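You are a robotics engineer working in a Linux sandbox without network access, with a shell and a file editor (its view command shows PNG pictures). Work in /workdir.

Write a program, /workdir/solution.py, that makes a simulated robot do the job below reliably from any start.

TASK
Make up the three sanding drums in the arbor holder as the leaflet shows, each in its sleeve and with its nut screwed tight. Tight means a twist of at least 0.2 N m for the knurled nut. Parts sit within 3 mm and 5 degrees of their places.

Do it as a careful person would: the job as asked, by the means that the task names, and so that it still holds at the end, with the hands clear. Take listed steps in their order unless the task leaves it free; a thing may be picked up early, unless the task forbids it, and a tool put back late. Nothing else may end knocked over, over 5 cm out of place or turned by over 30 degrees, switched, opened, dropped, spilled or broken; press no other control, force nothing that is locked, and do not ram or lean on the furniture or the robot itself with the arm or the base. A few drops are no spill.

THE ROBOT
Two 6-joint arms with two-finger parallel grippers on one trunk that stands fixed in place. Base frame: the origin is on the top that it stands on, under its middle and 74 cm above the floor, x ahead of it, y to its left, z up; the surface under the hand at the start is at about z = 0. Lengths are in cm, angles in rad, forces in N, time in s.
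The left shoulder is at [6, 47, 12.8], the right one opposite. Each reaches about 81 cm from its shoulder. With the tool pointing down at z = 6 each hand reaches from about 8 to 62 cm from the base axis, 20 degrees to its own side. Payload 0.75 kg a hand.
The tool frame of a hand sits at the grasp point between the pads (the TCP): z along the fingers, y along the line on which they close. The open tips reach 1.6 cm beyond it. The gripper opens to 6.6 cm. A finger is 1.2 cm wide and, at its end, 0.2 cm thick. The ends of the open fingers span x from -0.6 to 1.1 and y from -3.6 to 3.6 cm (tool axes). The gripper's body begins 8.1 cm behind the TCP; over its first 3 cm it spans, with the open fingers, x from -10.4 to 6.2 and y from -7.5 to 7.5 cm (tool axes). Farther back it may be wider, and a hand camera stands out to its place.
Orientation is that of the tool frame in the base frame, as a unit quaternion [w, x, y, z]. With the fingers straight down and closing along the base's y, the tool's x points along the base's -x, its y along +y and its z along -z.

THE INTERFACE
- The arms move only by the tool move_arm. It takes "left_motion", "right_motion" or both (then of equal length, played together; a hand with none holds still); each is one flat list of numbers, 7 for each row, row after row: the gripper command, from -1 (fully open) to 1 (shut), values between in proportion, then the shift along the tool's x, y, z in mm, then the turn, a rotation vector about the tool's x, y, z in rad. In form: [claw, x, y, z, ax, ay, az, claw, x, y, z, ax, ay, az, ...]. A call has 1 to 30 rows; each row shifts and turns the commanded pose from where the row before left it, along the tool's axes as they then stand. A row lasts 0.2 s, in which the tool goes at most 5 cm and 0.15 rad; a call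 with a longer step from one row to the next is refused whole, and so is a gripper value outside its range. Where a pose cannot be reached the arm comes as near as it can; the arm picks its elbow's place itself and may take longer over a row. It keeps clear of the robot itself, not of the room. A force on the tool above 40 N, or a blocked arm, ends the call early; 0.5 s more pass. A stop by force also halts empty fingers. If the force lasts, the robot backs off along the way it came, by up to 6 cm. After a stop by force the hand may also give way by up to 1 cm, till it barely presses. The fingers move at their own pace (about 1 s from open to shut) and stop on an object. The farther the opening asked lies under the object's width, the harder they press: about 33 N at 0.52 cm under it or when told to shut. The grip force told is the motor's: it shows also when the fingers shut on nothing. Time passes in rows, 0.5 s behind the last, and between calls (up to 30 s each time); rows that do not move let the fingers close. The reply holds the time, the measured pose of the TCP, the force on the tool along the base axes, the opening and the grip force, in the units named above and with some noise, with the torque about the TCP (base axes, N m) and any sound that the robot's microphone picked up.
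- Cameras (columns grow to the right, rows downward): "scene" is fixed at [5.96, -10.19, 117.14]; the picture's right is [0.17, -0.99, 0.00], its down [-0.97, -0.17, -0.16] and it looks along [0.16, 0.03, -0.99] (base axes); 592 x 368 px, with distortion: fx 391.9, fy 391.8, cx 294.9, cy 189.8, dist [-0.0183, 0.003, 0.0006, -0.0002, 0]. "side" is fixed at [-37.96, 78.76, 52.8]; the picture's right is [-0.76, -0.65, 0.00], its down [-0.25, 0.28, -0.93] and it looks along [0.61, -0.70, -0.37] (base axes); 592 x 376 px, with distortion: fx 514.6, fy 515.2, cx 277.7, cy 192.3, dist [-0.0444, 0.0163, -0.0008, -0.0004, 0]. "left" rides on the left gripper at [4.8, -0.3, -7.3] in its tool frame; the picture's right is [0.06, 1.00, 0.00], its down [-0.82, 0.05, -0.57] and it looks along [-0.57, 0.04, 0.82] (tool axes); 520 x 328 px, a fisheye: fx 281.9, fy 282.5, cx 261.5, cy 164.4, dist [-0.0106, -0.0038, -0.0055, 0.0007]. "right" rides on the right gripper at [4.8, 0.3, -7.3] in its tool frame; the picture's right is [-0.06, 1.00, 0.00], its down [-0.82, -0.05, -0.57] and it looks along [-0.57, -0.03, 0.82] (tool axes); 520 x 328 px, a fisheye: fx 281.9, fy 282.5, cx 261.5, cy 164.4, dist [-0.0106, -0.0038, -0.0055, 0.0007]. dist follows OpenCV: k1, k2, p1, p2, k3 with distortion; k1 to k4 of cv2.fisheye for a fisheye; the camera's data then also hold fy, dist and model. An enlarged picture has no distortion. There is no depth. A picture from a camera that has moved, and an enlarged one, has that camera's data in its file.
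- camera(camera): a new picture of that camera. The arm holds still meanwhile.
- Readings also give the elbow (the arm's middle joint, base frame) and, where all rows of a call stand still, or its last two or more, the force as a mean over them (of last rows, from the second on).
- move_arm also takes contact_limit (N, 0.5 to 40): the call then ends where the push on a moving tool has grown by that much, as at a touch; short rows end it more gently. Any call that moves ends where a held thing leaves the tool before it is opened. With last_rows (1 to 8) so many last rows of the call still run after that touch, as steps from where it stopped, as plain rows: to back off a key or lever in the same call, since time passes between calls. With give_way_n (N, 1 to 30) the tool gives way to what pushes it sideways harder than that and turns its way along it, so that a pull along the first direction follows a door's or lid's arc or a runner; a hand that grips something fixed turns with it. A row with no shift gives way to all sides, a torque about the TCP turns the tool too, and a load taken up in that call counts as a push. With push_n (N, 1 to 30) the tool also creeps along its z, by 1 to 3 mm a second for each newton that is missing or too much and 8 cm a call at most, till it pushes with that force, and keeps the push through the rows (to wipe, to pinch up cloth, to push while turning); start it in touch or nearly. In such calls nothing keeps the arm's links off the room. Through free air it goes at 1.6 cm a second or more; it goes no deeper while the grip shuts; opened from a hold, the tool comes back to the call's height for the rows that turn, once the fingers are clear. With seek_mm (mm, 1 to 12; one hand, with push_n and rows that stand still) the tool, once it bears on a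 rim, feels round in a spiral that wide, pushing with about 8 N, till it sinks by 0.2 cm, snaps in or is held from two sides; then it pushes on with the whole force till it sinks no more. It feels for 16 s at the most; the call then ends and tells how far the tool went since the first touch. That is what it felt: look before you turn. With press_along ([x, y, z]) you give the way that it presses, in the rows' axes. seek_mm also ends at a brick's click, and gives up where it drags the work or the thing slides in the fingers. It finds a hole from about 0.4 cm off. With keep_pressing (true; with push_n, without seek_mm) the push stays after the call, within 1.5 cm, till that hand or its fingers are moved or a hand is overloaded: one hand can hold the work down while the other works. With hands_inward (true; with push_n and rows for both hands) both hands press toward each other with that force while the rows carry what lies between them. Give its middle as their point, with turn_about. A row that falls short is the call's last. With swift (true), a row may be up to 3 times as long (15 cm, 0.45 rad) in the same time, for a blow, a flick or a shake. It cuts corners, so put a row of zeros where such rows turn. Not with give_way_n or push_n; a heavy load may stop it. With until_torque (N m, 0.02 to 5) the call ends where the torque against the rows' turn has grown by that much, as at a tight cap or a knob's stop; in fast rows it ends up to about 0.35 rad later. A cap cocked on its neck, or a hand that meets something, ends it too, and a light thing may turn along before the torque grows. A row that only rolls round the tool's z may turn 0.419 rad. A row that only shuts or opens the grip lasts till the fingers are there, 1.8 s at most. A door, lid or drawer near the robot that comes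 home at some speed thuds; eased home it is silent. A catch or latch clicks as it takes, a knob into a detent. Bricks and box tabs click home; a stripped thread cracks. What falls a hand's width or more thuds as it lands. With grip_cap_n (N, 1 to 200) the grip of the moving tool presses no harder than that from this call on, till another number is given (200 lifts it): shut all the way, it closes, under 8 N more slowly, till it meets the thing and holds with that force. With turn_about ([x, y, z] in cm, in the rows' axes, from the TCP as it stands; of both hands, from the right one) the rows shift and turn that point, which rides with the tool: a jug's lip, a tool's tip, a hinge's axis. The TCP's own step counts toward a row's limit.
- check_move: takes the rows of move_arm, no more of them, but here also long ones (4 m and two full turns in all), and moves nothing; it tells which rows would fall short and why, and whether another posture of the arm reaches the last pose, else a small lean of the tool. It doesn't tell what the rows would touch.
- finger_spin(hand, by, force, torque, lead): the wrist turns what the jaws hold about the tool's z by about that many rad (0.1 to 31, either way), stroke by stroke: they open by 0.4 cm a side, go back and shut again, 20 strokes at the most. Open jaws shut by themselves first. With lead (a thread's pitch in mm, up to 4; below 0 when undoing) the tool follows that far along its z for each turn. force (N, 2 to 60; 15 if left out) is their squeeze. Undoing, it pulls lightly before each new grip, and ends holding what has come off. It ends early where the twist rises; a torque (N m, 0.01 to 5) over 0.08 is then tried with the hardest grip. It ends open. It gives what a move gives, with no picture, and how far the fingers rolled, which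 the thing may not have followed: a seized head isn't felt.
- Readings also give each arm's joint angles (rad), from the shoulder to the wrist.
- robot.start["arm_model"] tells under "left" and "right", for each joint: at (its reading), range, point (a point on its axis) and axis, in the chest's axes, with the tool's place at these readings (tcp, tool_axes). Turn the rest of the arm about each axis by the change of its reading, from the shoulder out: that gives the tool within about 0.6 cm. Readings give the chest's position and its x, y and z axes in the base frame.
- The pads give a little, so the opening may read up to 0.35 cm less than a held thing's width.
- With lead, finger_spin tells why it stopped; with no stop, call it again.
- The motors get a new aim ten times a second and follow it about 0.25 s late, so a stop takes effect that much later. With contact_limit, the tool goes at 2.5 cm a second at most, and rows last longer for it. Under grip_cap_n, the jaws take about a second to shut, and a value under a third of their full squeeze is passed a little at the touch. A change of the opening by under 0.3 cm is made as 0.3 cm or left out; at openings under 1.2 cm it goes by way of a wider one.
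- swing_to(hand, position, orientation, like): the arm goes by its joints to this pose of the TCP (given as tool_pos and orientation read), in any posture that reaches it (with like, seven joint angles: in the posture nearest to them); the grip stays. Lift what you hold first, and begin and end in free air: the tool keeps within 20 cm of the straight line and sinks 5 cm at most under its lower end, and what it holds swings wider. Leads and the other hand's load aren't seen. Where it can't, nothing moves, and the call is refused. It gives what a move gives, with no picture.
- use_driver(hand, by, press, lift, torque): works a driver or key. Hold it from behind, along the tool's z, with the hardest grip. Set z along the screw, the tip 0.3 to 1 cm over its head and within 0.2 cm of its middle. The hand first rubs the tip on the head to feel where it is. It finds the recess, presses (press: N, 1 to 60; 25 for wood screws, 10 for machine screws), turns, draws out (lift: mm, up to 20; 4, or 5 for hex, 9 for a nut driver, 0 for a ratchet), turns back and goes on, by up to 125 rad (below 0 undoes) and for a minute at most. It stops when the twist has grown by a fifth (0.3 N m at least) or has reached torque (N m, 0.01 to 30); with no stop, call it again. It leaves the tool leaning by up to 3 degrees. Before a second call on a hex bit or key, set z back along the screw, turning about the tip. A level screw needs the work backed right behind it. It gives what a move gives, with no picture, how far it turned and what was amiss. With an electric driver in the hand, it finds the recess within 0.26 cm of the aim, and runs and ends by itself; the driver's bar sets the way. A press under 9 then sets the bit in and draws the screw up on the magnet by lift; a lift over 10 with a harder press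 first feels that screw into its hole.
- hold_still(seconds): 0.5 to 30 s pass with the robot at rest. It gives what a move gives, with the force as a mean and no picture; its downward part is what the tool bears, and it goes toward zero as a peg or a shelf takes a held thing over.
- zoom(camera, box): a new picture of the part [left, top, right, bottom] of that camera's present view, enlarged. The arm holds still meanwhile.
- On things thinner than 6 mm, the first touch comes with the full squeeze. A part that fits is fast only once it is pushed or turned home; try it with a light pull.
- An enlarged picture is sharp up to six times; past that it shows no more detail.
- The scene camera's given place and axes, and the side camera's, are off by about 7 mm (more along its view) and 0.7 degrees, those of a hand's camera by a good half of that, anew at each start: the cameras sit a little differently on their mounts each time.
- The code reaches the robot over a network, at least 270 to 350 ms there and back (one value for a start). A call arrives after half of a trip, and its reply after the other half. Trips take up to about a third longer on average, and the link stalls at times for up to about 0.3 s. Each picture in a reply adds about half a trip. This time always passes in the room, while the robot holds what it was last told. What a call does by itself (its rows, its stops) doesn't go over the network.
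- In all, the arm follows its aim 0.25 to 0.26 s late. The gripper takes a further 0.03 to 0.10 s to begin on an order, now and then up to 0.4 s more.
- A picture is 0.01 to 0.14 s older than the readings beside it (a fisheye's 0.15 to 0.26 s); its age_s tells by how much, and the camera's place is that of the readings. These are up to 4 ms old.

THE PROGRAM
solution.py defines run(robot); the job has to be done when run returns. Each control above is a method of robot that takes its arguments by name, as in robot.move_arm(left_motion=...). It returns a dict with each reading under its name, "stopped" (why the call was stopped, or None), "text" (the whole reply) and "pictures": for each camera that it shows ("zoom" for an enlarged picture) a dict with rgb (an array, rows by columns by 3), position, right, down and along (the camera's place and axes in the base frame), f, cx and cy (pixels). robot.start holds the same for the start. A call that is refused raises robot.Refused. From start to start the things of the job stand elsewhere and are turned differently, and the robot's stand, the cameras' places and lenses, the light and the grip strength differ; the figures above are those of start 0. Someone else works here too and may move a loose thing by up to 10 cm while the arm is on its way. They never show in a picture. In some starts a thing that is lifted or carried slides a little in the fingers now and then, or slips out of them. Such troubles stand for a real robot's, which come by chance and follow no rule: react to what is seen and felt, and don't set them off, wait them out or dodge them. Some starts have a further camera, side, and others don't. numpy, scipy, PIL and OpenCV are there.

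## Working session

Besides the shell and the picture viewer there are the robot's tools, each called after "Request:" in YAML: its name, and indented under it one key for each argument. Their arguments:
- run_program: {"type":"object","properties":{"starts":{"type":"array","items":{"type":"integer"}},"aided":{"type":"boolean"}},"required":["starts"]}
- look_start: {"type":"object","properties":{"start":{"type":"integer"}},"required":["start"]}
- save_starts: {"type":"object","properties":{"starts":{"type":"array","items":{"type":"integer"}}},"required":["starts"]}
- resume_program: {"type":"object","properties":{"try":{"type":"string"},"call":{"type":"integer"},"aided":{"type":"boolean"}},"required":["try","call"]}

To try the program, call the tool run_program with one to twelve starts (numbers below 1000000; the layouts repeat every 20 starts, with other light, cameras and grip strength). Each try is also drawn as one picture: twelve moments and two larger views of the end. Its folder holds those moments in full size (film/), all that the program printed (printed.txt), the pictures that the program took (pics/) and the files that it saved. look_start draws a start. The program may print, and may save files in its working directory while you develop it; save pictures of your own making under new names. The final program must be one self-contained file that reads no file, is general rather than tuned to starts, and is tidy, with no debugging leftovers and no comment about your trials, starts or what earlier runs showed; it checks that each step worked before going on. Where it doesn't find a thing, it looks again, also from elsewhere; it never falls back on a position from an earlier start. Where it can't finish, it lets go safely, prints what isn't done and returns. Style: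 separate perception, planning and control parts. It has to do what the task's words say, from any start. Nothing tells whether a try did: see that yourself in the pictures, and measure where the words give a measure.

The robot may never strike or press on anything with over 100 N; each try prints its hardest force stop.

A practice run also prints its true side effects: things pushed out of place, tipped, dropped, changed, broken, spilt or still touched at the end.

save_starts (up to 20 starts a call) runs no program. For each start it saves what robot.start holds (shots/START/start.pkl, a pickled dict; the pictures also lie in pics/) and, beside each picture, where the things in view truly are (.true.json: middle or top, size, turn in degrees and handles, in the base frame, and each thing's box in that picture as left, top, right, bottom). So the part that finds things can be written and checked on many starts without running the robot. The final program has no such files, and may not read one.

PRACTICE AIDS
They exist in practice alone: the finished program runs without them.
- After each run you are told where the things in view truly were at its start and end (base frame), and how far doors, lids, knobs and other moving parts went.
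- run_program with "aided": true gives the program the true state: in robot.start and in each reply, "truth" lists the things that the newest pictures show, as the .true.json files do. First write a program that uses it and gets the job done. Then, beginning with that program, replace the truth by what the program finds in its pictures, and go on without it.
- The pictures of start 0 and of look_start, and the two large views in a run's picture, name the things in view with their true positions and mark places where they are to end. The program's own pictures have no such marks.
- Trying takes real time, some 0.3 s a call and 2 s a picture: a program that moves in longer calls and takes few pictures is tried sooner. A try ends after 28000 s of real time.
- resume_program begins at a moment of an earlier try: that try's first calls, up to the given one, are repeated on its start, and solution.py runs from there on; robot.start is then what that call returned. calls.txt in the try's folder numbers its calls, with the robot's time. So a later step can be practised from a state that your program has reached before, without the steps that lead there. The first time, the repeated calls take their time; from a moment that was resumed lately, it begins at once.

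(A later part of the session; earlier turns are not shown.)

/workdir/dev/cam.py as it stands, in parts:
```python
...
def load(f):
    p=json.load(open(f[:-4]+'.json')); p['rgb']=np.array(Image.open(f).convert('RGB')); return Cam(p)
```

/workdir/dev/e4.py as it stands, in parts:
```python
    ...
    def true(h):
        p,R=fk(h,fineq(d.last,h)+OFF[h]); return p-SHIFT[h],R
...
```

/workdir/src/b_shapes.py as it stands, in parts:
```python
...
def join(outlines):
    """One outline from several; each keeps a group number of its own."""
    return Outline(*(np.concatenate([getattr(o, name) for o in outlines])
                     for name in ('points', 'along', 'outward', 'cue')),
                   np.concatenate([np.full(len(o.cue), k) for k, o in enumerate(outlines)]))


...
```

```bash
cd /workdir && cat dev/lib.py dev/load.py dev/t1.py dev/t2.py dev/e4.py mont.py
```

```text
import pickle, time, math
import numpy as np
from scipy.spatial.transform import Rotation as Rot
def q2R(q): return Rot.from_quat([q[1],q[2],q[3],q[0]]).as_matrix()
def R2q(R):
    q=Rot.from_matrix(R).as_quat(); return [q[3],q[0],q[1],q[2]]
def down(yaw,pitch=0.0):
    return Rot.from_euler('z',yaw).as_matrix()@np.diag([-1.,1,-1])@Rot.from_euler('y',pitch).as_matrix()
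LOG=[]
class Dev:
    def __init__(s,robot):
        s.r=robot; s.last=dict(robot.start); s.grip={'left':-1,'right':-1}
        s.cmd={h:s.pose(h) for h in ('left','right')}
    def pose(s,h): return np.array(s.last[h+'_tool_pos'],float),q2R(s.last[h+'_orientation'])
    def call(s,name,tag=None,**kw):
        t=time.time(); r=getattr(s.r,name)(**kw)
        s.last.update(r); LOG.append((name,tag,kw,r)); s.dt=time.time()-t
        return r
    def rows(s,h,p0,R0,p1,R1,step=3.0,turn=0.14,still=0):
        rv=Rot.from_matrix(R0.T@R1).as_rotvec()
        n=max(1,int(math.ceil(max(np.linalg.norm(p1-p0)/step,np.linalg.norm(rv)/turn))))
        out=[];R=R0
        for i in range(n):
            out.append([s.grip[h],*(R.T@(p1-p0)/n*10),*(rv/n)]); R=R@Rot.from_rotvec(rv/n).as_matrix()
        out+= [[s.grip[h],0,0,0,0,0,0]]*still
        return out
    def send(s,h,rows,tag=None,**kw):
        for i in range(0,len(rows),30):
            r=s.call('move_arm',tag,**{h+'_motion':[float(v) for row in rows[i:i+30] for v in row]},**kw)
        return r
    def goto(s,h,p,R,frm='meas',tag=None,step=3.0,still=0,**kw):
        p=np.array(p,float)
        p0,R0=s.pose(h) if frm=='meas' else s.cmd[h]
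        r=s.send(h,s.rows(h,p0,R0,p,R,step=step,still=still),tag,**kw); s.cmd[h]=(p,R)
        return r
    def show(s,h,tag=''):
        p,R=s.pose(h); pc,Rc=s.cmd[h]
        print(tag,h,'t',s.last['clock'],'p',p,'err',np.round(p-pc,2),'rot',np.round(np.degrees(Rot.from_matrix(R@Rc.T).as_rotvec()),2),'F',s.last[h+'_contact_force'],'gap',s.last[h+'_finger_gap'],s.last['stopped'],'dt %.1f'%s.dt)
    def save(s):
        pickle.dump((s.r.start,LOG),open('log.pkl','wb'))
import glob,sys,pickle
from PIL import Image
sys.path.insert(0,'/workdir'); from mont import mont
def trace(*a,**k): pass
for _f in sorted(glob.glob('/workdir/src/*.py')): exec(compile(open(_f).read(),_f,'exec'))
np.set_printoptions(precision=2,suppress=True,linewidth=180)
def overlay(pic,items,sc=1,crop=None):
    im=cv2.resize(np.clip(pic.colours,0,255).astype(np.uint8),None,fx=sc,fy=sc,interpolation=cv2.INTER_CUBIC)
    for shape,pose in items:
        o=visible_outline(pic,shape,pose)
        if not len(o.cue): continue
        e,n,f=match_edges(pic,pose,o,2); px=pic.project(pose.outer(o.points)); f&=np.linalg.norm(e-px,axis=1)<1.0
        for p,k in zip(px,f):
            x,y=((p+.5)*sc).astype(int); im[y:y+2,x:x+2]=(0,255,0) if k else (255,0,0)
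    im=Image.fromarray(im)
    return im.crop(crop) if crop else im
from load import *
import time
res={}
for st in (0,5,9):
    start,LOG=pickle.load(open(f'../runs/005_start{st}/log.pkl','rb'))
    ar=[t for t in start['truth'] if t['name']=='arbor']
    H=flat_pose(ar[0]['centre'][0]+12.1,np.mean([a['centre'][1] for a in ar])-12.5)
    for h in SIDES:
        L=Linkage(start,h); V=[(Picture(r['pictures'][h]),L.read(LOG[i-1][3][h+'_joint angles'],LOG[i-1][3][h+'_tool_pos'])) for i,(n,tag,kw,r) in enumerate(LOG) if n=='camera' and tag[0]==h]
        ms=np.array([Pose().step_to(L.tool(q).inverse()@p.given) for p,q in V]); mount=Pose().nudged(ms.mean(0))
        C=Calibration(L,mount); t=time.time(); errs=[]
        for k,(p,_) in enumerate(V):
            q=C.joints_of(p); p.pose=C.camera(q); S=C.spread_of(q,H)+np.diag([.03]*3+[.002]*3)**2
            sig=math.sqrt(np.trace(S[:3,:3])+100*np.trace(S[3:,3:]))
            f=fit_shape([p],HOLDER,H,S,[r for r in (3,2,1.2,.7,.4,.2) if r<3*sig]+[.15,.05,.05])
            errs.append(np.r_[H.step_to(f.pose)*[10,10,10,57,57,57],f.support]); C.add_view(q,H,f)
        errs=np.array(errs); m=C.misses(C.values)[:-21].reshape(-1,6)
        print(st,h,'t',round(time.time()-t),'mount sd',ms.std(0)*[10,10,10,57,57,57],'pred err',errs[8:,:6].std(0),'sup',errs[:,6].min().round(2),'chi',m.std(0))
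        print('    ',C.values[:3],np.degrees(C.values[3:12]),C.values[12:15],np.degrees(C.values[15:]))
        res[st,h]=(mount.p,mount.R,C.values)
print('sd',np.sqrt(np.diag(C.covariance))*100); print(ms.mean(0).tolist(),L.upper_arm,L.forearm,L.hand,L.shoulder)
pickle.dump(res,open('/tmp/t1.pkl','wb'))
from load import *
res=pickle.load(open('/tmp/t1.pkl','rb'))
start,LOG=pickle.load(open('../runs/008_start0/log.pkl','rb'))
C={}
for h in SIDES:
    C[h]=Calibration(Linkage(start,h),Pose(*res[0,h][:2])); C[h].values=res[0,h][2]
Z={}
for i,(n,tag,kw,r) in enumerate(LOG):
    if n=='zoom' and kw['camera'] in SIDES:
        h=kw['camera']; ps=[Picture(LOG[i-1][3]['pictures'][h]),Picture(r['pictures']['zoom'])]
        for p in ps: q=C[h].joints_of(p); p.pose=C[h].camera(q)
        Z[tag]=(ps,C[h].tool(q))
def dims(make,x0,obs,iters=3):
    """obs: list of (pictures, pose, spread)"""
    x=np.array(x0,float); poses=[o[1] for o in obs]
    for it in range(iters):
        M=[]
        for k,(ps,p0,sp) in enumerate(obs):
            sh=make(x); poses[k]=fit_shape(ps,sh,poses[k],sp,(.3,.15,.08,.04) if it==0 else (.05,.03),prior=p0).pose
            for p in ps:
                eye=poses[k].inner(p.pose.p); full=join([ring_edge(r,z,sh.spacing) for z,r in sh.rings]+sh.straight_edges(eye))
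                o=full[~sh.hides(eye,full.points)]; o=o[p.sees(poses[k].outer(o.points))]
                e,n,f=match_edges(p,poses[k],o,max(2,(.1 if it==0 else .04)*p.scale_at(poses[k].p))); M.append((k,p,o[f],e[f],n[f]))
        sh0=make(x)
        def res_(y):
            sh=make(y[:len(x)]); dr=[(b[0]-a[0],b[1]-a[1]) for a,b in zip(sh0.rings,sh.rings)]+[(0,b[2]-a[2]) for a,b in zip(sh0.walls,sh.walls) for _ in (0,1)]; dr=np.array(dr); out=[]
            for k,p,o,e,n in M:
                P=o.points+dr[o.group,:1]*UP+dr[o.group,1:]*o.outward
                out.append(np.sum((p.project(poses[k].nudged(y[len(x)+6*k:][:6]).outer(P))-e)*n,1))
            for k,(ps,p0,sp) in enumerate(obs): out.append(p0.step_to(poses[k].nudged(y[len(x)+6*k:][:6]))/np.array(sp)*2)
            return np.r_[np.concatenate(out),(y[:len(x)]-x0)*5]
        r=least_squares(res_,np.r_[x,np.zeros(6*len(obs))],loss='cauchy',f_scale=.7,max_nfev=20); x=r.x[:len(x)]
        poses=[p.nudged(r.x[len(x)+6*k:][:6]) for k,p in enumerate(poses)]
    return x,poses
if __name__=='__main__':
    ims=[]; flat=[1,1,.05,.003,.003,.001]
    mk=lambda x: Turned([(0,x[0]+.03),(1.4,x[0]+.03)],x[1],[(1.4,x[0]),(1.4,x[1]),(x[2],x[3])],[],.05)
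    x,P=dims(mk,[1.25,.43,.3,1.28],[(Z['nut'][0][1:]+Z['nut_side'][0][1:],flat_pose(19,-26.4),[1,1,.3,.003,.003,.001])]); print('nut',x.round(3).tolist(),P[0].p)
    ims+=[overlay(Z[k][0][1],[(mk(x),P[0])],crop=(60,80,400,420)) for k in ('nut','nut_side')]
    mk=lambda x: Turned([(0,x[0]),(x[2],x[0])],x[1],[(0,x[0]),(x[2],x[0]),(x[2],x[1])],[(0,x[2],x[0])],.1)
    for k,p,x0 in (('sleeve',(25.6,-42.7),[2.15,1.95,5]),('lsleeve',(.7,-31.4),[2.75,2.55,5])):
        x,P=dims(mk,x0,[(Z[k][0]+Z[k+'_side'][0],flat_pose(*p),[1,1,.3,.01,.01,.001])]); print(k,x.round(3).tolist(),P[0].p,np.degrees(P[0].tilt))
    mk=lambda x: Turned([(0,.5),(2.4,.5),(2.4,x[0]),(2.7,x[0]),(2.7,x[1]),(x[3]-.1,x[1]),(x[3],x[2])],-1,[(2.7,x[0]),(x[3],x[2])],[(2.7,x[3]-.1,x[1])],.05)
    ps=[Z[k][0][1] for k in ('fingers','shut','over_arbor')]
    x,P=dims(mk,[1.1,.4,.3,9.2],[(ps,flat_pose(10.5,12,.4),[1,1,.3,.003,.003,.001])]); print('arbor',x.round(3).tolist(),P[0].p)
    ims.append(overlay(ps[2],[(mk(x),P[0])],crop=(100,120,440,460)))
    for k in ('arbor0','arbor1'):
        ps,T=Z[k]; p0=P[0] if k=='arbor0' else T@G
        f=fit_shape(ps[1:],mk(x),p0,[.5,.5,.5,.05,.05,.001],(.3,.15,.08,.04)); G=T.inverse()@f.pose; print(k,G.p,G.R[:,2],f.support,f.pose.p)
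    ims.append(overlay(ps[1],[(mk(x),f.pose)],crop=(80,170,420,510)))
    ps,T=Z['fingers']; p=ps[1]
    def back(p,T,uv,y):
        d=p.pose.R@np.r_[(np.array(uv)-p.centre)/p.focal,1]; o=T.inner(p.pose.p); d=T.R.T@d; return o+d*(y-o[1])/d[1]
    for uv,y in (((100,197),-3.3),((105,230),-3.3),((55,350),-3.3),((343,209),3.3),((337,240),3.3),((378,360),3.3)): print(back(p,T,np.array(uv)/.9,y))
    print(C['left'].seat().p)
    mont(ims,'/tmp/a.png',4,1.2)
OFF={'left':np.radians([0.94,-0.64,0.4,-3.49,1.19,0.05]),'right':np.radians([0.08,0.12,-0.05,-0.04,-2.77,1.17])}
SHIFT={'left':np.array([-.78,-.38,.12]),'right':np.array([.89,-.03,.09])}
def run(robot):
    from PIL import Image
    d=Dev(robot); f=open('out.txt','w')
    np.set_printoptions(precision=2,suppress=True,linewidth=170)
    def P(*a): print(*a,file=f,flush=True)
    def true(h):
        p,R=fk(h,fineq(d.last,h)+OFF[h]); return p-SHIFT[h],R
    def aim(h,p,R): return fk(h,ik(h,np.array(p)+SHIFT[h],R)-OFF[h]-[0,.02,.008,0,0,0])
    def swing(h,p,R):
        p,R=aim(h,p,R); d.call('swing_to',hand=h,position=list(map(float,p)),orientation=list(map(float,R2q(R))),like=d.last[h+'_joint angles']); d.cmd[h]=(p,R)
    def go(h,p,R,n=0,step=3):
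        d.goto(h,*aim(h,p,R),frm='cmd',step=step)
        for i in range(n):
            e=np.array(p)-true(h)[0]; d.goto(h,d.cmd[h][0]+e*.7,d.cmd[h][1],frm='cmd')
        P(h,p,true(h)[0],d.last['stopped'])
    def zoom(cam,pt,rad,name):
        c=Cam(d.call('camera',camera=cam)['pictures'][cam]); u=c.proj(np.array(pt,float))[0]; r=rad/np.linalg.norm(pt-c.t)*c.fx
        Hh,Ww=c.rgb.shape[:2]; r=min(r,Hh/2-1); u=np.clip(u,r+.1,[Ww-r-.1,Hh-r-.1])
        Image.fromarray(c.rgb).save(name+'_f.png')
        r=d.call('zoom',tag=name,camera=cam,box=[float(u[0]-r),float(u[1]-r),float(u[0]+r),float(u[1]+r)]); Image.fromarray(r['pictures']['zoom']['rgb']).save(name+'.png')
    def grip(h,g,**kw):
        d.grip[h]=g; r=d.send(h,[[g,0,0,0,0,0,0]],**kw); P('grip',r[h+'_finger_gap'],r[h+'_grip_force'])
    def own(h,name,z=2,rad=3.5):
        p,R=d.pose(h); zoom(h,p+R@[0.5,0,z],rad,name)
    h='left'; R=down(-1.3)
    swing(h,[12,14,16],R); swing('right',[28,-35,22],down(0))
    own(h,'fingers',0,4.2); grip(h,1); own(h,'shut',0,3); grip(h,0)
    go(h,[10.5,12,13],R,2); own(h,'over_arbor',7,4); go(h,[10.5,12,7],R,2,1); grip(h,1); own(h,'arbor0'); go(h,[10.5,12,16],R,0,1); own(h,'arbor1')
    go(h,[22,8,20],down(-1.57))
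    Rr=down(1.57,-1.2)
    swing('right',[22,-10,20],down(1.57,-.6)); go('right',[22,-1,14],Rr,1)
    P('R',Rr[:,2],Rr[:,0])
    zoom('right',np.array([22,8,15]),3,'tip1'); zoom('right',np.array([22,8,19]),8,'all1'); zoom('side',np.array([22,8,22]),14,'side1')
    go(h,[22,8,20],down(0)); zoom('right',np.array([22,8,15]),3,'tip2'); zoom('right',np.array([22,8,19]),8,'all2'); zoom('side',np.array([22,8,22]),14,'side2')
    go(h,[22,8,20],down(-1.57,-.5)); zoom('right',np.array([22,5.5,15]),3,'tip3')
    go(h,[22,8,20],down(-2.57)); zoom('side',np.array([22,8,22]),14,'side3')
    go(h,[22,8,20],down(-.9)); zoom('side',np.array([22,8,22]),14,'side4')
    go('right',[22,-20,22],down(1.57,-.6))
    go(h,[12,20,18],R); zoom(h,np.array([10.5,12,2.6]),2.5,'rackhole')
    h='right'
    for name,pt,yaw in (('nut',[19,-26.4,1.4],.8),('sleeve',[25.6,-42.7,5],.2),('lsleeve',[.7,-31.4,5],1.8)):
        R=down(yaw); go(h,[pt[0],pt[1],18],R); go(h,[pt[0],pt[1],pt[2]+3.5],R,2); own(h,name,3.5,3)
        Rp=down(yaw,-.7); go(h,np.array(pt)+R[:,0]*2+[0,0,3.5],Rp,1); own(h,name+'_side',3.5,3.5); go(h,[pt[0],pt[1],18],R)
    h='left'
    d.save()
import sys
from PIL import Image
def mont(files, out, cols=2, scale=1.0):
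    ims=[Image.open(f).convert('RGB') if isinstance(f,str) else f for f in files]
    w=max(i.width for i in ims); h=max(i.height for i in ims)
    rows=(len(ims)+cols-1)//cols
    M=Image.new('RGB',(w*cols,h*rows))
    for k,i in enumerate(ims): M.paste(i,((k%cols)*w,(k//cols)*h))
    if scale!=1: M=M.resize((int(M.width*scale),int(M.height*scale)),Image.LANCZOS)
    M.save(out)
if __name__=='__main__':
    mont(sys.argv[4:], sys.argv[1], int(sys.argv[2]), float(sys.argv[3]))
```

```bash
cd /workdir && ls runs/008_start0 start0/pics shots/3 shots/3/pics && python3 -c "
import json
d=json.load(open('shots/0/pics/000_scene.true.json'))
print(json.dumps(d)[:4000])"; python3 mont.py /tmp/a.png 2 1.3 start0/pics/000_scene.png start0/pics/000_side.png start0/pics/000_left.png start0/pics/000_right.png
```

```text
runs/008_start0:
all1.png
all1_f.png
all2.png
all2_f.png
arbor0.png
arbor0_f.png
arbor1.png
arbor1_f.png
calls.txt
film
film.png
fingers.png
fingers_f.png
log.pkl
lsleeve.png
lsleeve_f.png
lsleeve_side.png
lsleeve_side_f.png
nut.png
nut_f.png
nut_side.png
nut_side_f.png
out.txt
over_arbor.png
over_arbor_f.png
pics
printed.txt
rackhole.png
rackhole_f.png
shut.png
shut_f.png
side1.png
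side1_f.png
side2.png
side2_f.png
side3.png
side3_f.png
side4.png
side4_f.png
sleeve.png
sleeve_f.png
sleeve_side.png
sleeve_side_f.png
solution.py
tip1.png
tip1_f.png
tip2.png
tip2_f.png
tip3.png
tip3_f.png

shots/3:
pics
start.pkl

shots/3/pics:
000_left.json
000_left.png
000_left.true.json
000_right.json
000_right.png
000_right.true.json
000_scene.json
000_scene.png
000_scene.true.json
000_side.json
000_side.png
000_side.true.json

start0/pics:
000_left.json
000_left.png
000_right.json
000_right.png
000_scene.json
000_scene.png
000_side.json
000_side.png
{"time_s": 0.0, "things": [{"name": "arbor", "centre": [10.5, 12.0, 5.0], "size": [2.2, 2.2, 9.2], "yaw": -90.0, "tilt": 0, "foot_top_z": [0.4, 9.6], "box": [220, 218, 230, 225]}, {"name": "small rubber drum", "centre": [25.3, 27.2, 2.7], "size": [3.0, 3.0, 5.3], "yaw": 121.0, "tilt": 0, "foot_top_z": [0.0, 5.3], "box": [180, 159, 194, 172]}, {"name": "small sanding sleeve", "centre": [31.2, -18.9, 2.5], "size": [3.0, 3.0, 5.0], "yaw": 125.0, "tilt": 0, "foot_top_z": [0.0, 5.0], "box": [336, 165, 347, 178]}, {"name": "arbor", "centre": [10.5, 6.5, 5.0], "size": [2.2, 2.2, 9.2], "yaw": -73.0, "tilt": 0, "foot_top_z": [0.4, 9.6], "box": [240, 221, 248, 229]}, {"name": "medium rubber drum", "centre": [31.8, 15.5, 2.7], "size": [4.3, 4.3, 5.3], "yaw": -100.0, "tilt": 0, "foot_top_z": [0.0, 5.3], "box": [221, 143, 237, 160]}, {"name": "medium sanding sleeve", "centre": [25.6, -42.7, 2.5], "size": [4.3, 4.3, 5.0], "yaw": -9.0, "tilt": 0, "foot_top_z": [0.0, 5.0], "box": [408, 195, 427, 211]}, {"name": "arbor", "centre": [10.5, 1.0, 5.0], "size": [2.2, 2.2, 9.2], "yaw": -56.0, "tilt": 0, "foot_top_z": [0.4, 9.6], "box": [259, 225, 267, 232]}, {"name": "large rubber drum", "centre": [32.5, 2.4, 2.7], "size": [5.5, 5.5, 5.3],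 "yaw": 78.0, "tilt": 0, "foot_top_z": [0.0, 5.3], "box": [263, 146, 281, 167]}, {"name": "large sanding sleeve", "centre": [0.7, -31.4, 2.5], "size": [5.5, 5.5, 5.0], "yaw": 122.0, "tilt": 0, "foot_top_z": [0.0, 5.0], "box": [357, 271, 379, 293]}, {"name": "knurled nut", "centre": [3.7, 14.9, 0.7], "size": [2.6, 2.6, 1.4], "yaw": -139.0, "tilt": 0, "foot_top_z": [0.0, 1.4], "box": [209, 239, 218, 248]}, {"name": "knurled nut", "centre": [36.1, -12.2, 0.7], "size": [2.6, 2.6, 1.4], "yaw": 58.0, "tilt": 0, "foot_top_z": [0.0, 1.4], "box": [317, 149, 326, 158]}, {"name": "knurled nut", "centre": [19.0, -26.4, 0.7], "size": [2.6, 2.6, 1.4], "yaw": 21.0, "tilt": 0, "foot_top_z": [0.0, 1.4], "box": [355, 211, 364, 220]}]}
```

View /tmp/a.png

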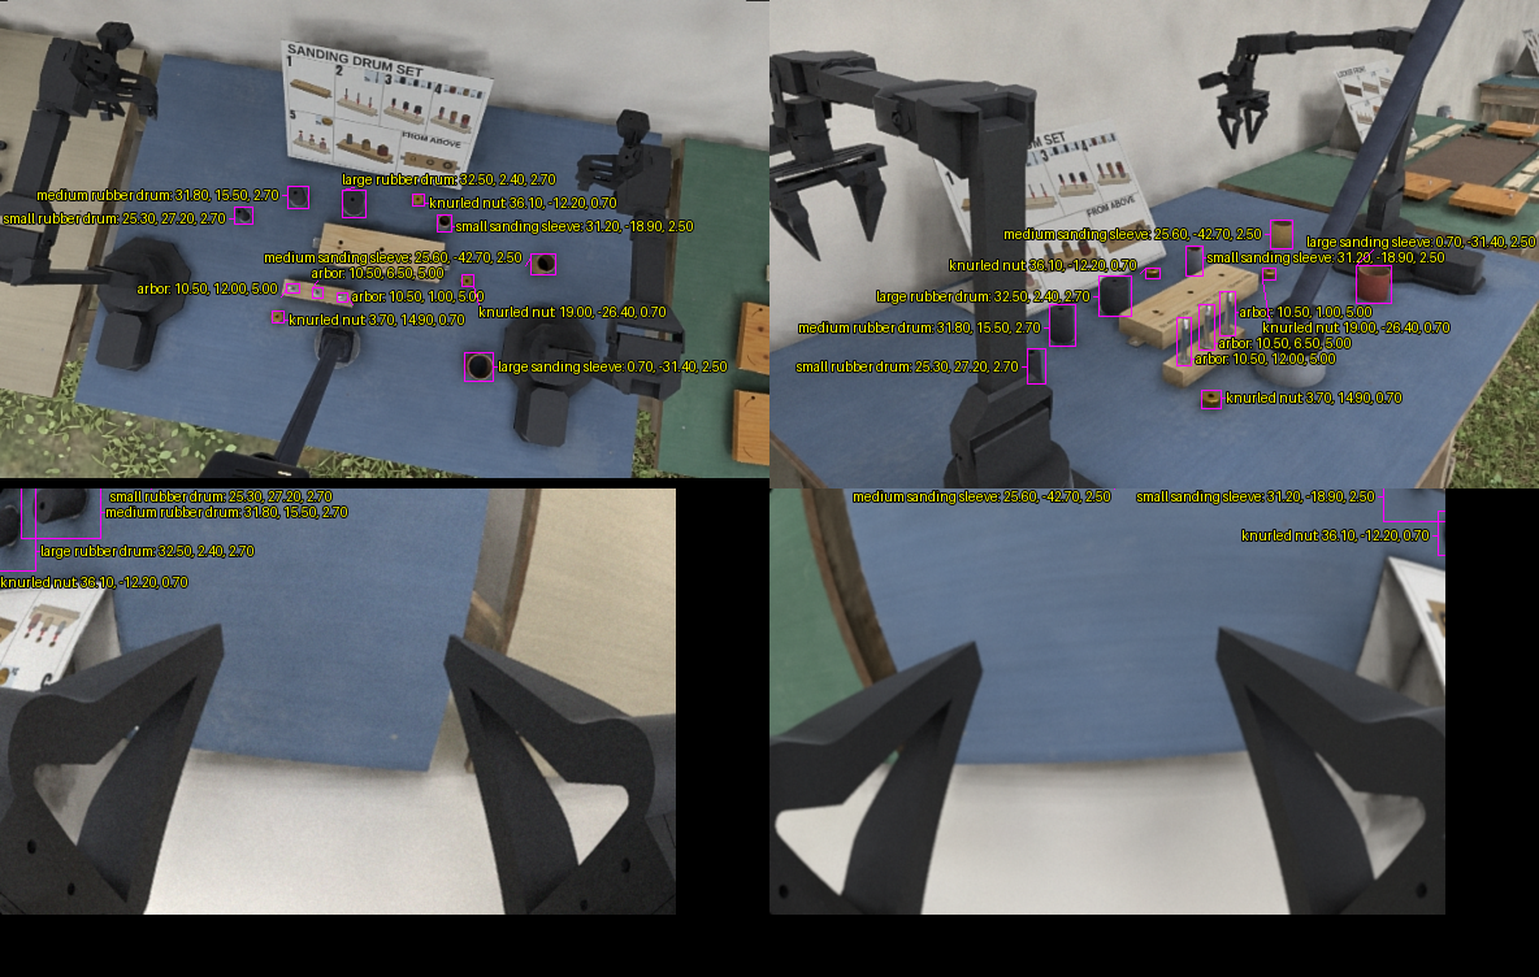

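```bash
cd /workdir/runs/008_start0 && python3 ../../mont.py /tmp/a.png 4 0.8 over_arbor.png arbor0.png arbor1.png tip1.png all1.png side1.png nut.png nut_side.png sleeve.png sleeve_side.png lsleeve_side.png rackhole.png; cat out.txt | head -50; head -c 1500 calls.txt
```

```text
grip 0.0 25.9
grip 3.3 0.1
left [10.5, 12, 13] [10.46 11.95 13.02] None
left [10.5, 12, 7] [10.5  11.95  6.99] None
grip 0.66 33.1
left [10.5, 12, 16] [10.34 12.18 15.61] None
left [22, 8, 20] [21.79  8.27 20.39] None
right [22, -1, 14] [22.11 -0.99 14.3 ] None
R [ 0.    0.93 -0.36] [-0.   -0.36 -0.93]
left [22, 8, 20] [22.03  7.92 20.44] None
left [22, 8, 20] [21.95  7.98 20.03] None
left [22, 8, 20] [22.07  8.28 20.17] None
left [22, 8, 20] [22.09  8.27 20.22] None
right [22, -20, 22] [ 21.41 -19.86  21.6 ] None
left [12, 20, 18] [12.21 19.91 18.31] None
right [19, -26.4, 18] [ 19.07 -26.67  18.2 ] None
right [19, -26.4, 4.9] [ 19.01 -26.23   4.94] None
right [ 17.61 -27.83   4.9 ] [ 17.64 -27.77   5.07] None
right [19, -26.4, 18] [ 18.69 -26.69  18.  ] None
right [25.6, -42.7, 18] [ 25.3  -42.31  18.2 ] None
right [25.6, -42.7, 8.5] [ 25.62 -42.72   8.46] None
right [ 23.64 -43.1    8.5 ] [ 23.65 -43.05   8.71] None
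right [25.6, -42.7, 18] [ 25.18 -42.64  18.  ] None
right [0.7, -31.4, 18] [  0.79 -31.73  17.83] None
right [0.7, -31.4, 8.5] [  0.61 -31.31   8.51] None
right [  1.15 -33.35   8.5 ] [  1.33 -32.69   8.88] None
right [0.7, -31.4, 18] [  0.67 -29.58  17.73] None
1 2.5 s swing_to
2 4.0 s swing_to
3 4.4 s camera
4 5.0 s zoom
5 7.2 s move_arm
6 7.5 s camera
7 8.1 s zoom
8 9.9 s move_arm
9 11.2 s move_arm
10 12.2 s move_arm
11 13.2 s move_arm
12 13.6 s camera
13 14.1 s zoom
14 16.5 s move_arm
15 17.6 s move_arm
16 18.6 s move_arm
17 20.0 s move_arm
18 20.4 s camera
19 21.0 s zoom
20 24.2 s move_arm
21 24.5 s camera
22 25.1 s zoom
23 27.4 s move_arm
24 29.4 s swing_to
25 31.2 s move_arm
26 32.3 s move_arm
27 32.6 s camera
28 33.2 s zoom
29 33.9 s camera
30 34.5 s zoom
31 35.1 s camera
32 35.7 s zoom
33 39.3 s move_arm
34 39.7 s camera
35 40.3 s zoom
36 40.9 s camera
37 41.7 s zoom
38 42.4 s camera
39 43.0 s zoom
40 46.5 s move_arm
41 46.8 s camera
42 47.4 s zoom
43 50.2 s move_arm
44 50.5 s camera
45 51.2 s zoom
46 54.7 s move_arm
47 55.1 s camera
48 55.7 s zoom
49 58.5 s move_arm
50 60.5 s move_arm
51 60.8 s camera
52 61.4 s zoom
53 64.2 s move_arm
54 66.0 s move_arm
55 67.0 s move_arm
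56 68.0 s move_arm
57 68.4 s camera
58 69.0 s zoom
59 71.4 s move_arm
60 72.4 s move_arm
61 72.7 s camera
62 73.3 s zoom
63 75.8 s move_arm
64 77.8 s move_arm
65 79.5 s move_arm
66 80.5 s move_arm
67 81.6 s move_arm
68 81.9 s camera
69 82.5 s zoom
70 85.0 s move_arm
71 86.0 s move_arm
72 86.4 s camera
73 87.0 s zoom
74 89.4 s move_arm
75 92.6 s move_arm
76 94.3 s move_arm
77 95.3 s move_arm
78 96.3 s move_arm
79 96.6 s camera
80 97.5 s zoom
81 99.8 s move_arm
82 100.9 s move_arm
83 101.2 s camera
84 101.8 s zoom
85 104.2 s move_arm
```

View /tmp/a.png

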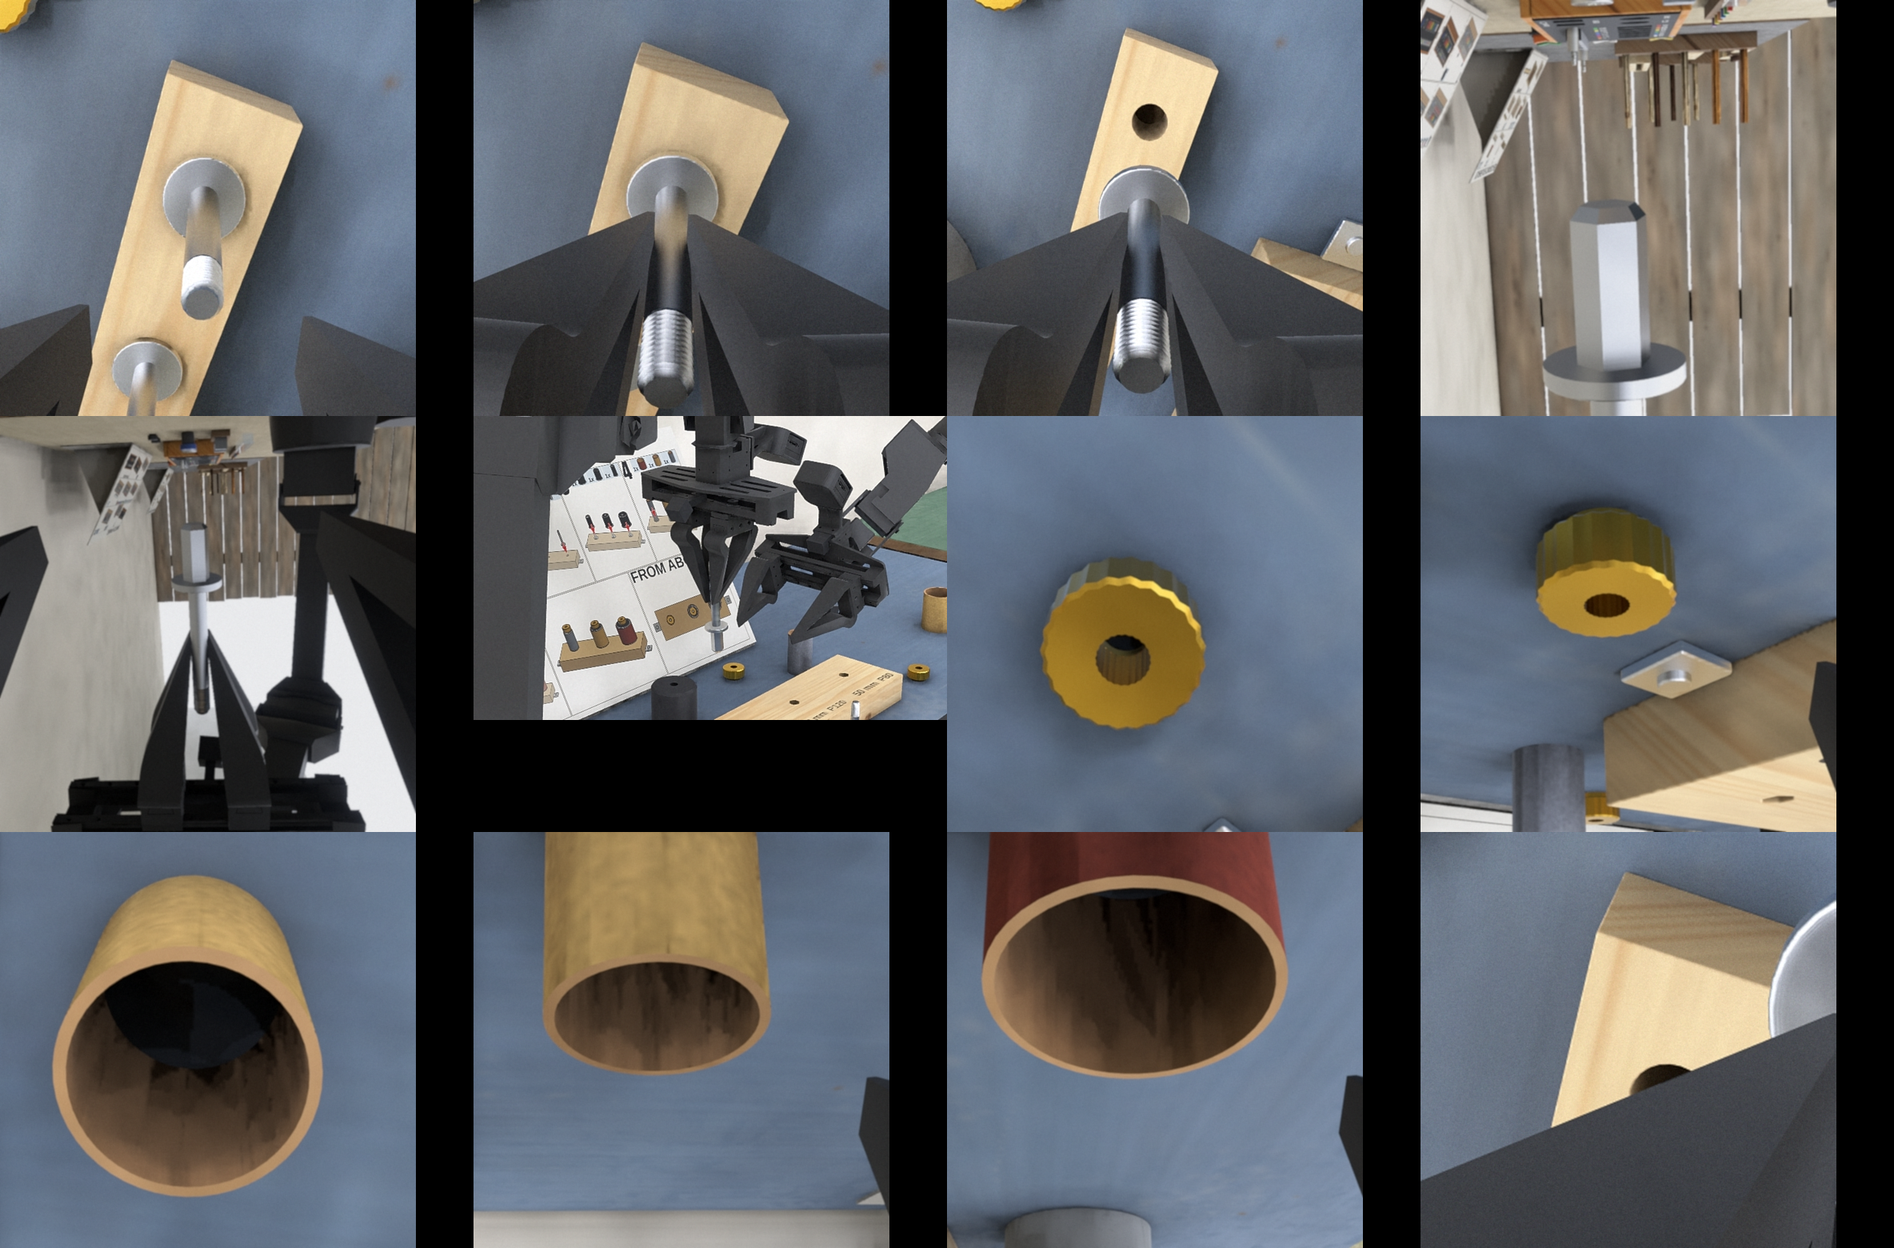

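```bash
cd /workdir && python3 -c "
import json,glob,pickle
import numpy as np
for s in range(20):
    seen={}
    for f in glob.glob(f'shots/{s}/pics/*.true.json'):
        for t in json.load(open(f))['things']:
            seen[(t['name'],tuple(t['centre'][:2]))]=t
    ab={'arbor':'A','small rubber drum':'Ds','medium rubber drum':'Dm','large rubber drum':'Dl','small sanding sleeve':'Ss','medium sanding sleeve':'Sm','large sanding sleeve':'Sl','knurled nut':'N'}
    print(s,' '.join(f'{ab.get(k[0],k[0])}({k[1][0]:.0f},{k[1][1]:.0f})' for k in sorted(seen,key=lambda k:(ab.get(k[0],k[0]),k[1]))))
st=pickle.load(open('shots/0/start.pkl','rb'))
print([k for k in st]); print(st['arm_model']['left'])
start,LOG=pickle.load(open('runs/008_start0/log.pkl','rb'))
print(LOG[12][3]['text']); print(LOG[13][3]['text']); print({k:v for k,v in LOG[13][3].items() if k not in('text','truth')})
"; python3 mont.py /tmp/a.png 3 1.05 shots/{1,2,3,4,6,7,8,10,11}/pics/000_scene.png
```

```text
0 A(10,1) A(10,6) A(10,12) Dl(32,2) Dm(32,16) Ds(25,27) N(4,15) N(19,-26) N(36,-12) Sl(1,-31) Sm(26,-43) Ss(31,-19)
1 A(26,6) A(26,12) A(26,17) Dl(12,11) Dm(40,26) Ds(55,29) N(26,-24) N(32,-19) N(34,25) Sl(24,-7) Sm(51,-5) Ss(12,-21) leaflet(66,-1)
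2 A(16,1) A(16,6) A(16,12) Dl(29,20) Dm(10,-8) Ds(33,14) N(19,-8) N(33,-25) N(41,-4) Sl(38,-18) Sm(2,-24) Ss(25,-29) leaflet(54,-10)
3 A(10,1) A(10,6) A(10,12) Dl(22,23) Dm(33,-0) Ds(35,14) N(9,-9) N(26,16) N(34,-23) Sl(22,-28) Sm(8,-20) Ss(31,-11) leaflet(50,-6)
4 A(26,11) A(26,16) A(26,22) Dl(39,33) Dm(47,4) Ds(24,37) N(19,-13) N(23,3) N(29,-28) Sl(36,-28) Sm(44,-26) Ss(49,-4) leaflet(64,3)
5 A(10,11) A(10,16) A(10,22) Dl(35,13) Dm(30,25) Ds(10,31) N(16,28) N(25,-24) N(28,-14) Sl(12,1) Sm(7,-8) Ss(33,-4)
6 A(16,11) A(16,16) A(16,22) Dl(24,26) Dm(33,35) Ds(34,25) N(18,1) N(27,-28) N(31,-19) Sl(13,-27) Sm(35,0) Ss(6,7) leaflet(52,2)
7 A(16,1) A(16,6) A(16,12) Dl(43,13) Dm(46,25) Ds(34,13) N(15,-7) N(23,-44) N(37,2) Sl(17,-33) Sm(26,-30) Ss(35,-31) leaflet(53,-17)
8 A(26,11) A(26,16) A(26,22) Dl(25,42) Dm(30,29) Ds(45,22) N(33,-23) N(48,13) N(51,-31) Sl(47,-41) Sm(48,-22) Ss(26,-11) leaflet(65,3)
9 A(20,16) A(20,22) A(20,27) Dl(44,6) Dm(26,39) Ds(42,33) N(16,-12) N(20,10) N(24,-22) Sl(36,-19) Sm(33,-32) Ss(27,-13) leaflet(60,7)
10 A(16,1) A(16,6) A(16,12) Dl(38,-6) Dm(33,21) Ds(41,9) N(36,-38) N(38,-14) N(44,-33) Sl(29,-26) Sm(16,-36) Ss(0,-18) leaflet(56,-6)
11 A(26,6) A(26,12) A(26,17) Dl(54,25) Dm(49,6) Ds(24,28) N(20,-4) N(34,-36) N(46,-1) Sl(13,-16) Sm(25,-10) Ss(48,-10) leaflet(64,-4)
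12 A(16,1) A(16,6) A(16,12) Dl(38,10) Dm(12,19) Ds(35,33) N(9,-10) N(22,-38) N(34,-13) Sl(38,-33) Sm(26,-31) Ss(35,-19) leaflet(55,-4)
13 A(26,1) A(26,6) A(26,12) Dl(24,-11) Dm(49,11) Ds(21,24) N(19,-37) N(26,-32) N(49,-7) Sl(40,-27) Sm(52,-27) Ss(50,-18) leaflet(65,0)
14 A(16,6) A(16,12) A(16,17) Dl(34,20) Dm(24,19) Ds(3,20) N(26,27) N(37,10) N(39,-10) Sl(37,-28) Sm(39,1) Ss(6,-19)
15 A(16,1) A(16,6) A(16,12) Dl(10,30) Dm(9,14) Ds(36,5) N(7,-5) N(39,-20) N(40,-8) Sl(35,-34) Sm(6,-19) Ss(18,-30) leaflet(53,-4)
16 A(20,6) A(20,12) A(20,17) Dl(16,27) Dm(38,25) Ds(31,36) N(3,-19) N(34,-34) N(38,-20) Sl(10,-30) Sm(21,-30) Ss(23,-39) leaflet(60,-2)
17 A(26,1) A(26,6) A(26,12) Dl(28,-15) Dm(20,23) Ds(42,20) N(16,-4) N(21,-6) N(36,-36) Sl(48,-9) Sm(32,-47) Ss(25,-27) leaflet(65,-2)
18 A(26,11) A(26,16) A(26,22) Dl(18,35) Dm(49,10) Ds(24,41) N(20,-21) N(27,-36) N(51,-4) Sl(22,-14) Sm(42,-22) Ss(50,-29) leaflet(65,5)
19 A(26,11) A(26,16) A(26,22) Dl(39,48) Dm(43,25) Ds(22,36) N(25,-4) N(31,-35) N(41,-24) Sl(44,-3) Sm(16,-21) Ss(32,-17) leaflet(61,4)
['stopped', 'text', 'clock', 'left_tool_pos', 'left_orientation', 'left_contact_force', 'left_wrist_torque', 'left_finger_gap', 'left_grip_force', 'left_joint angles', 'left_elbow', 'right_tool_pos', 'right_orientation', 'right_contact_force', 'right_wrist_torque', 'right_finger_gap', 'right_grip_force', 'right_joint angles', 'right_elbow', 'chest position', 'chest axes', 'pictures', 'arm_model']
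{'at': [0.05114, -0.11065, 0.0, 1.64986, 0.00052, 1.62455, 0.05079], 'range': [[-3.05433, 3.05433], [-1.81514, 1.22173], [0.0, 0.0], [0.03491, 3.10669], [-3.05433, 3.05433], [-1.8326, 2.19911], [-3.05433, 3.05433]], 'point': [[6.0, 47.0, -4.8], [6.0, 47.0, 0.0], [6.0, 47.0, 0.0], [8.6, 46.87, 30.48], [28.56, 45.84, 31.11], [38.55, 45.33, 31.43], [38.32, 45.34, 20.96]], 'axis': [[0.0, 0.0, -1.0], [0.0511, 0.9987, 0.0], [0.0, 0.0, 0.0], [0.0511, 0.9987, 0.0], [-0.9982, 0.0511, -0.0317], [0.0512, 0.9987, -0.0005], [0.022, -0.0006, 0.9998]], 'slides': [False, False, False, False, False, False, False], 'tcp': [38.11, 45.35, 11.46], 'tool_axes': [[-0.9998, -0.0003, 0.0212], [-0.0003, 1.0, 0.0006], [-0.0212, 0.0006, -0.9998]]}
2.91 times; it has an f, cx and cy of its own
clock: 16.5
left_tool_pos: [10.32, 10.75, 7.63]
left_orientation: [0.034, 0.621, 0.783, 0.006]
left_contact_force: [0.6, -0.5, 1.9]
left_wrist_torque: [0.05, 0.03, 0.01]
left_finger_gap: 3.3
left_grip_force: 0.1
left_joint angles: [1.484, 0.115, 0.0, 1.953, -0.066, 1.037, 0.175]
left_elbow: [6.79, 37.69, 41.91]
right_tool_pos: [28.03, -35.61, 22.4]
right_orientation: [-0.016, -0.011, 1.0, -0.006]
right_contact_force: [1.2, 1.0, 0.5]
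right_wrist_torque: [0.03, -0.01, 0.04]
right_finger_gap: 6.59
right_grip_force: 0.0
right_joint angles: [0.475, -0.344, 0.0, 1.937, 0.003, 1.583, 0.452]
right_elbow: [1.99, -49.1, 43.09]
left joints allow a turn about the tool's z of: [3.142, -2.793]
chest position: [0.0, -0.01, 12.79]
chest axes: [[1.0, 0.0, 0.0], [0.0, 1.0, 0.0], [0.0, 0.0, 1.0]]
{'stopped': None, 'clock': 16.5, 'left_tool_pos': [10.32, 10.75, 7.63], 'left_orientation': [0.034, 0.621, 0.783, 0.006], 'left_contact_force': [0.6, -0.5, 1.9], 'left_wrist_torque': [0.05, 0.03, 0.01], 'left_finger_gap': 3.3, 'left_grip_force': 0.1, 'left_joint angles': [1.484, 0.115, 0.0, 1.953, -0.066, 1.037, 0.175], 'left_elbow': [6.79, 37.69, 41.91], 'right_tool_pos': [28.03, -35.61, 22.4], 'right_orientation': [-0.016, -0.011, 1.0, -0.006], 'right_contact_force': [1.2, 1.0, 0.5], 'right_wrist_torque': [0.03, -0.01, 0.04], 'right_finger_gap': 6.59, 'right_grip_force': 0.0, 'right_joint angles': [0.475, -0.344, 0.0, 1.937, 0.003, 1.583, 0.452], 'right_elbow': [1.99, -49.1, 43.09], "left joints allow a turn about the tool's z of": [3.142, -2.793], 'chest position': [0.0, -0.01, 12.79], 'chest axes': [[1.0, 0.0, 0.0], [0.0, 1.0, 0.0], [0.0, 0.0, 1.0]], 'pictures': {}}
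```

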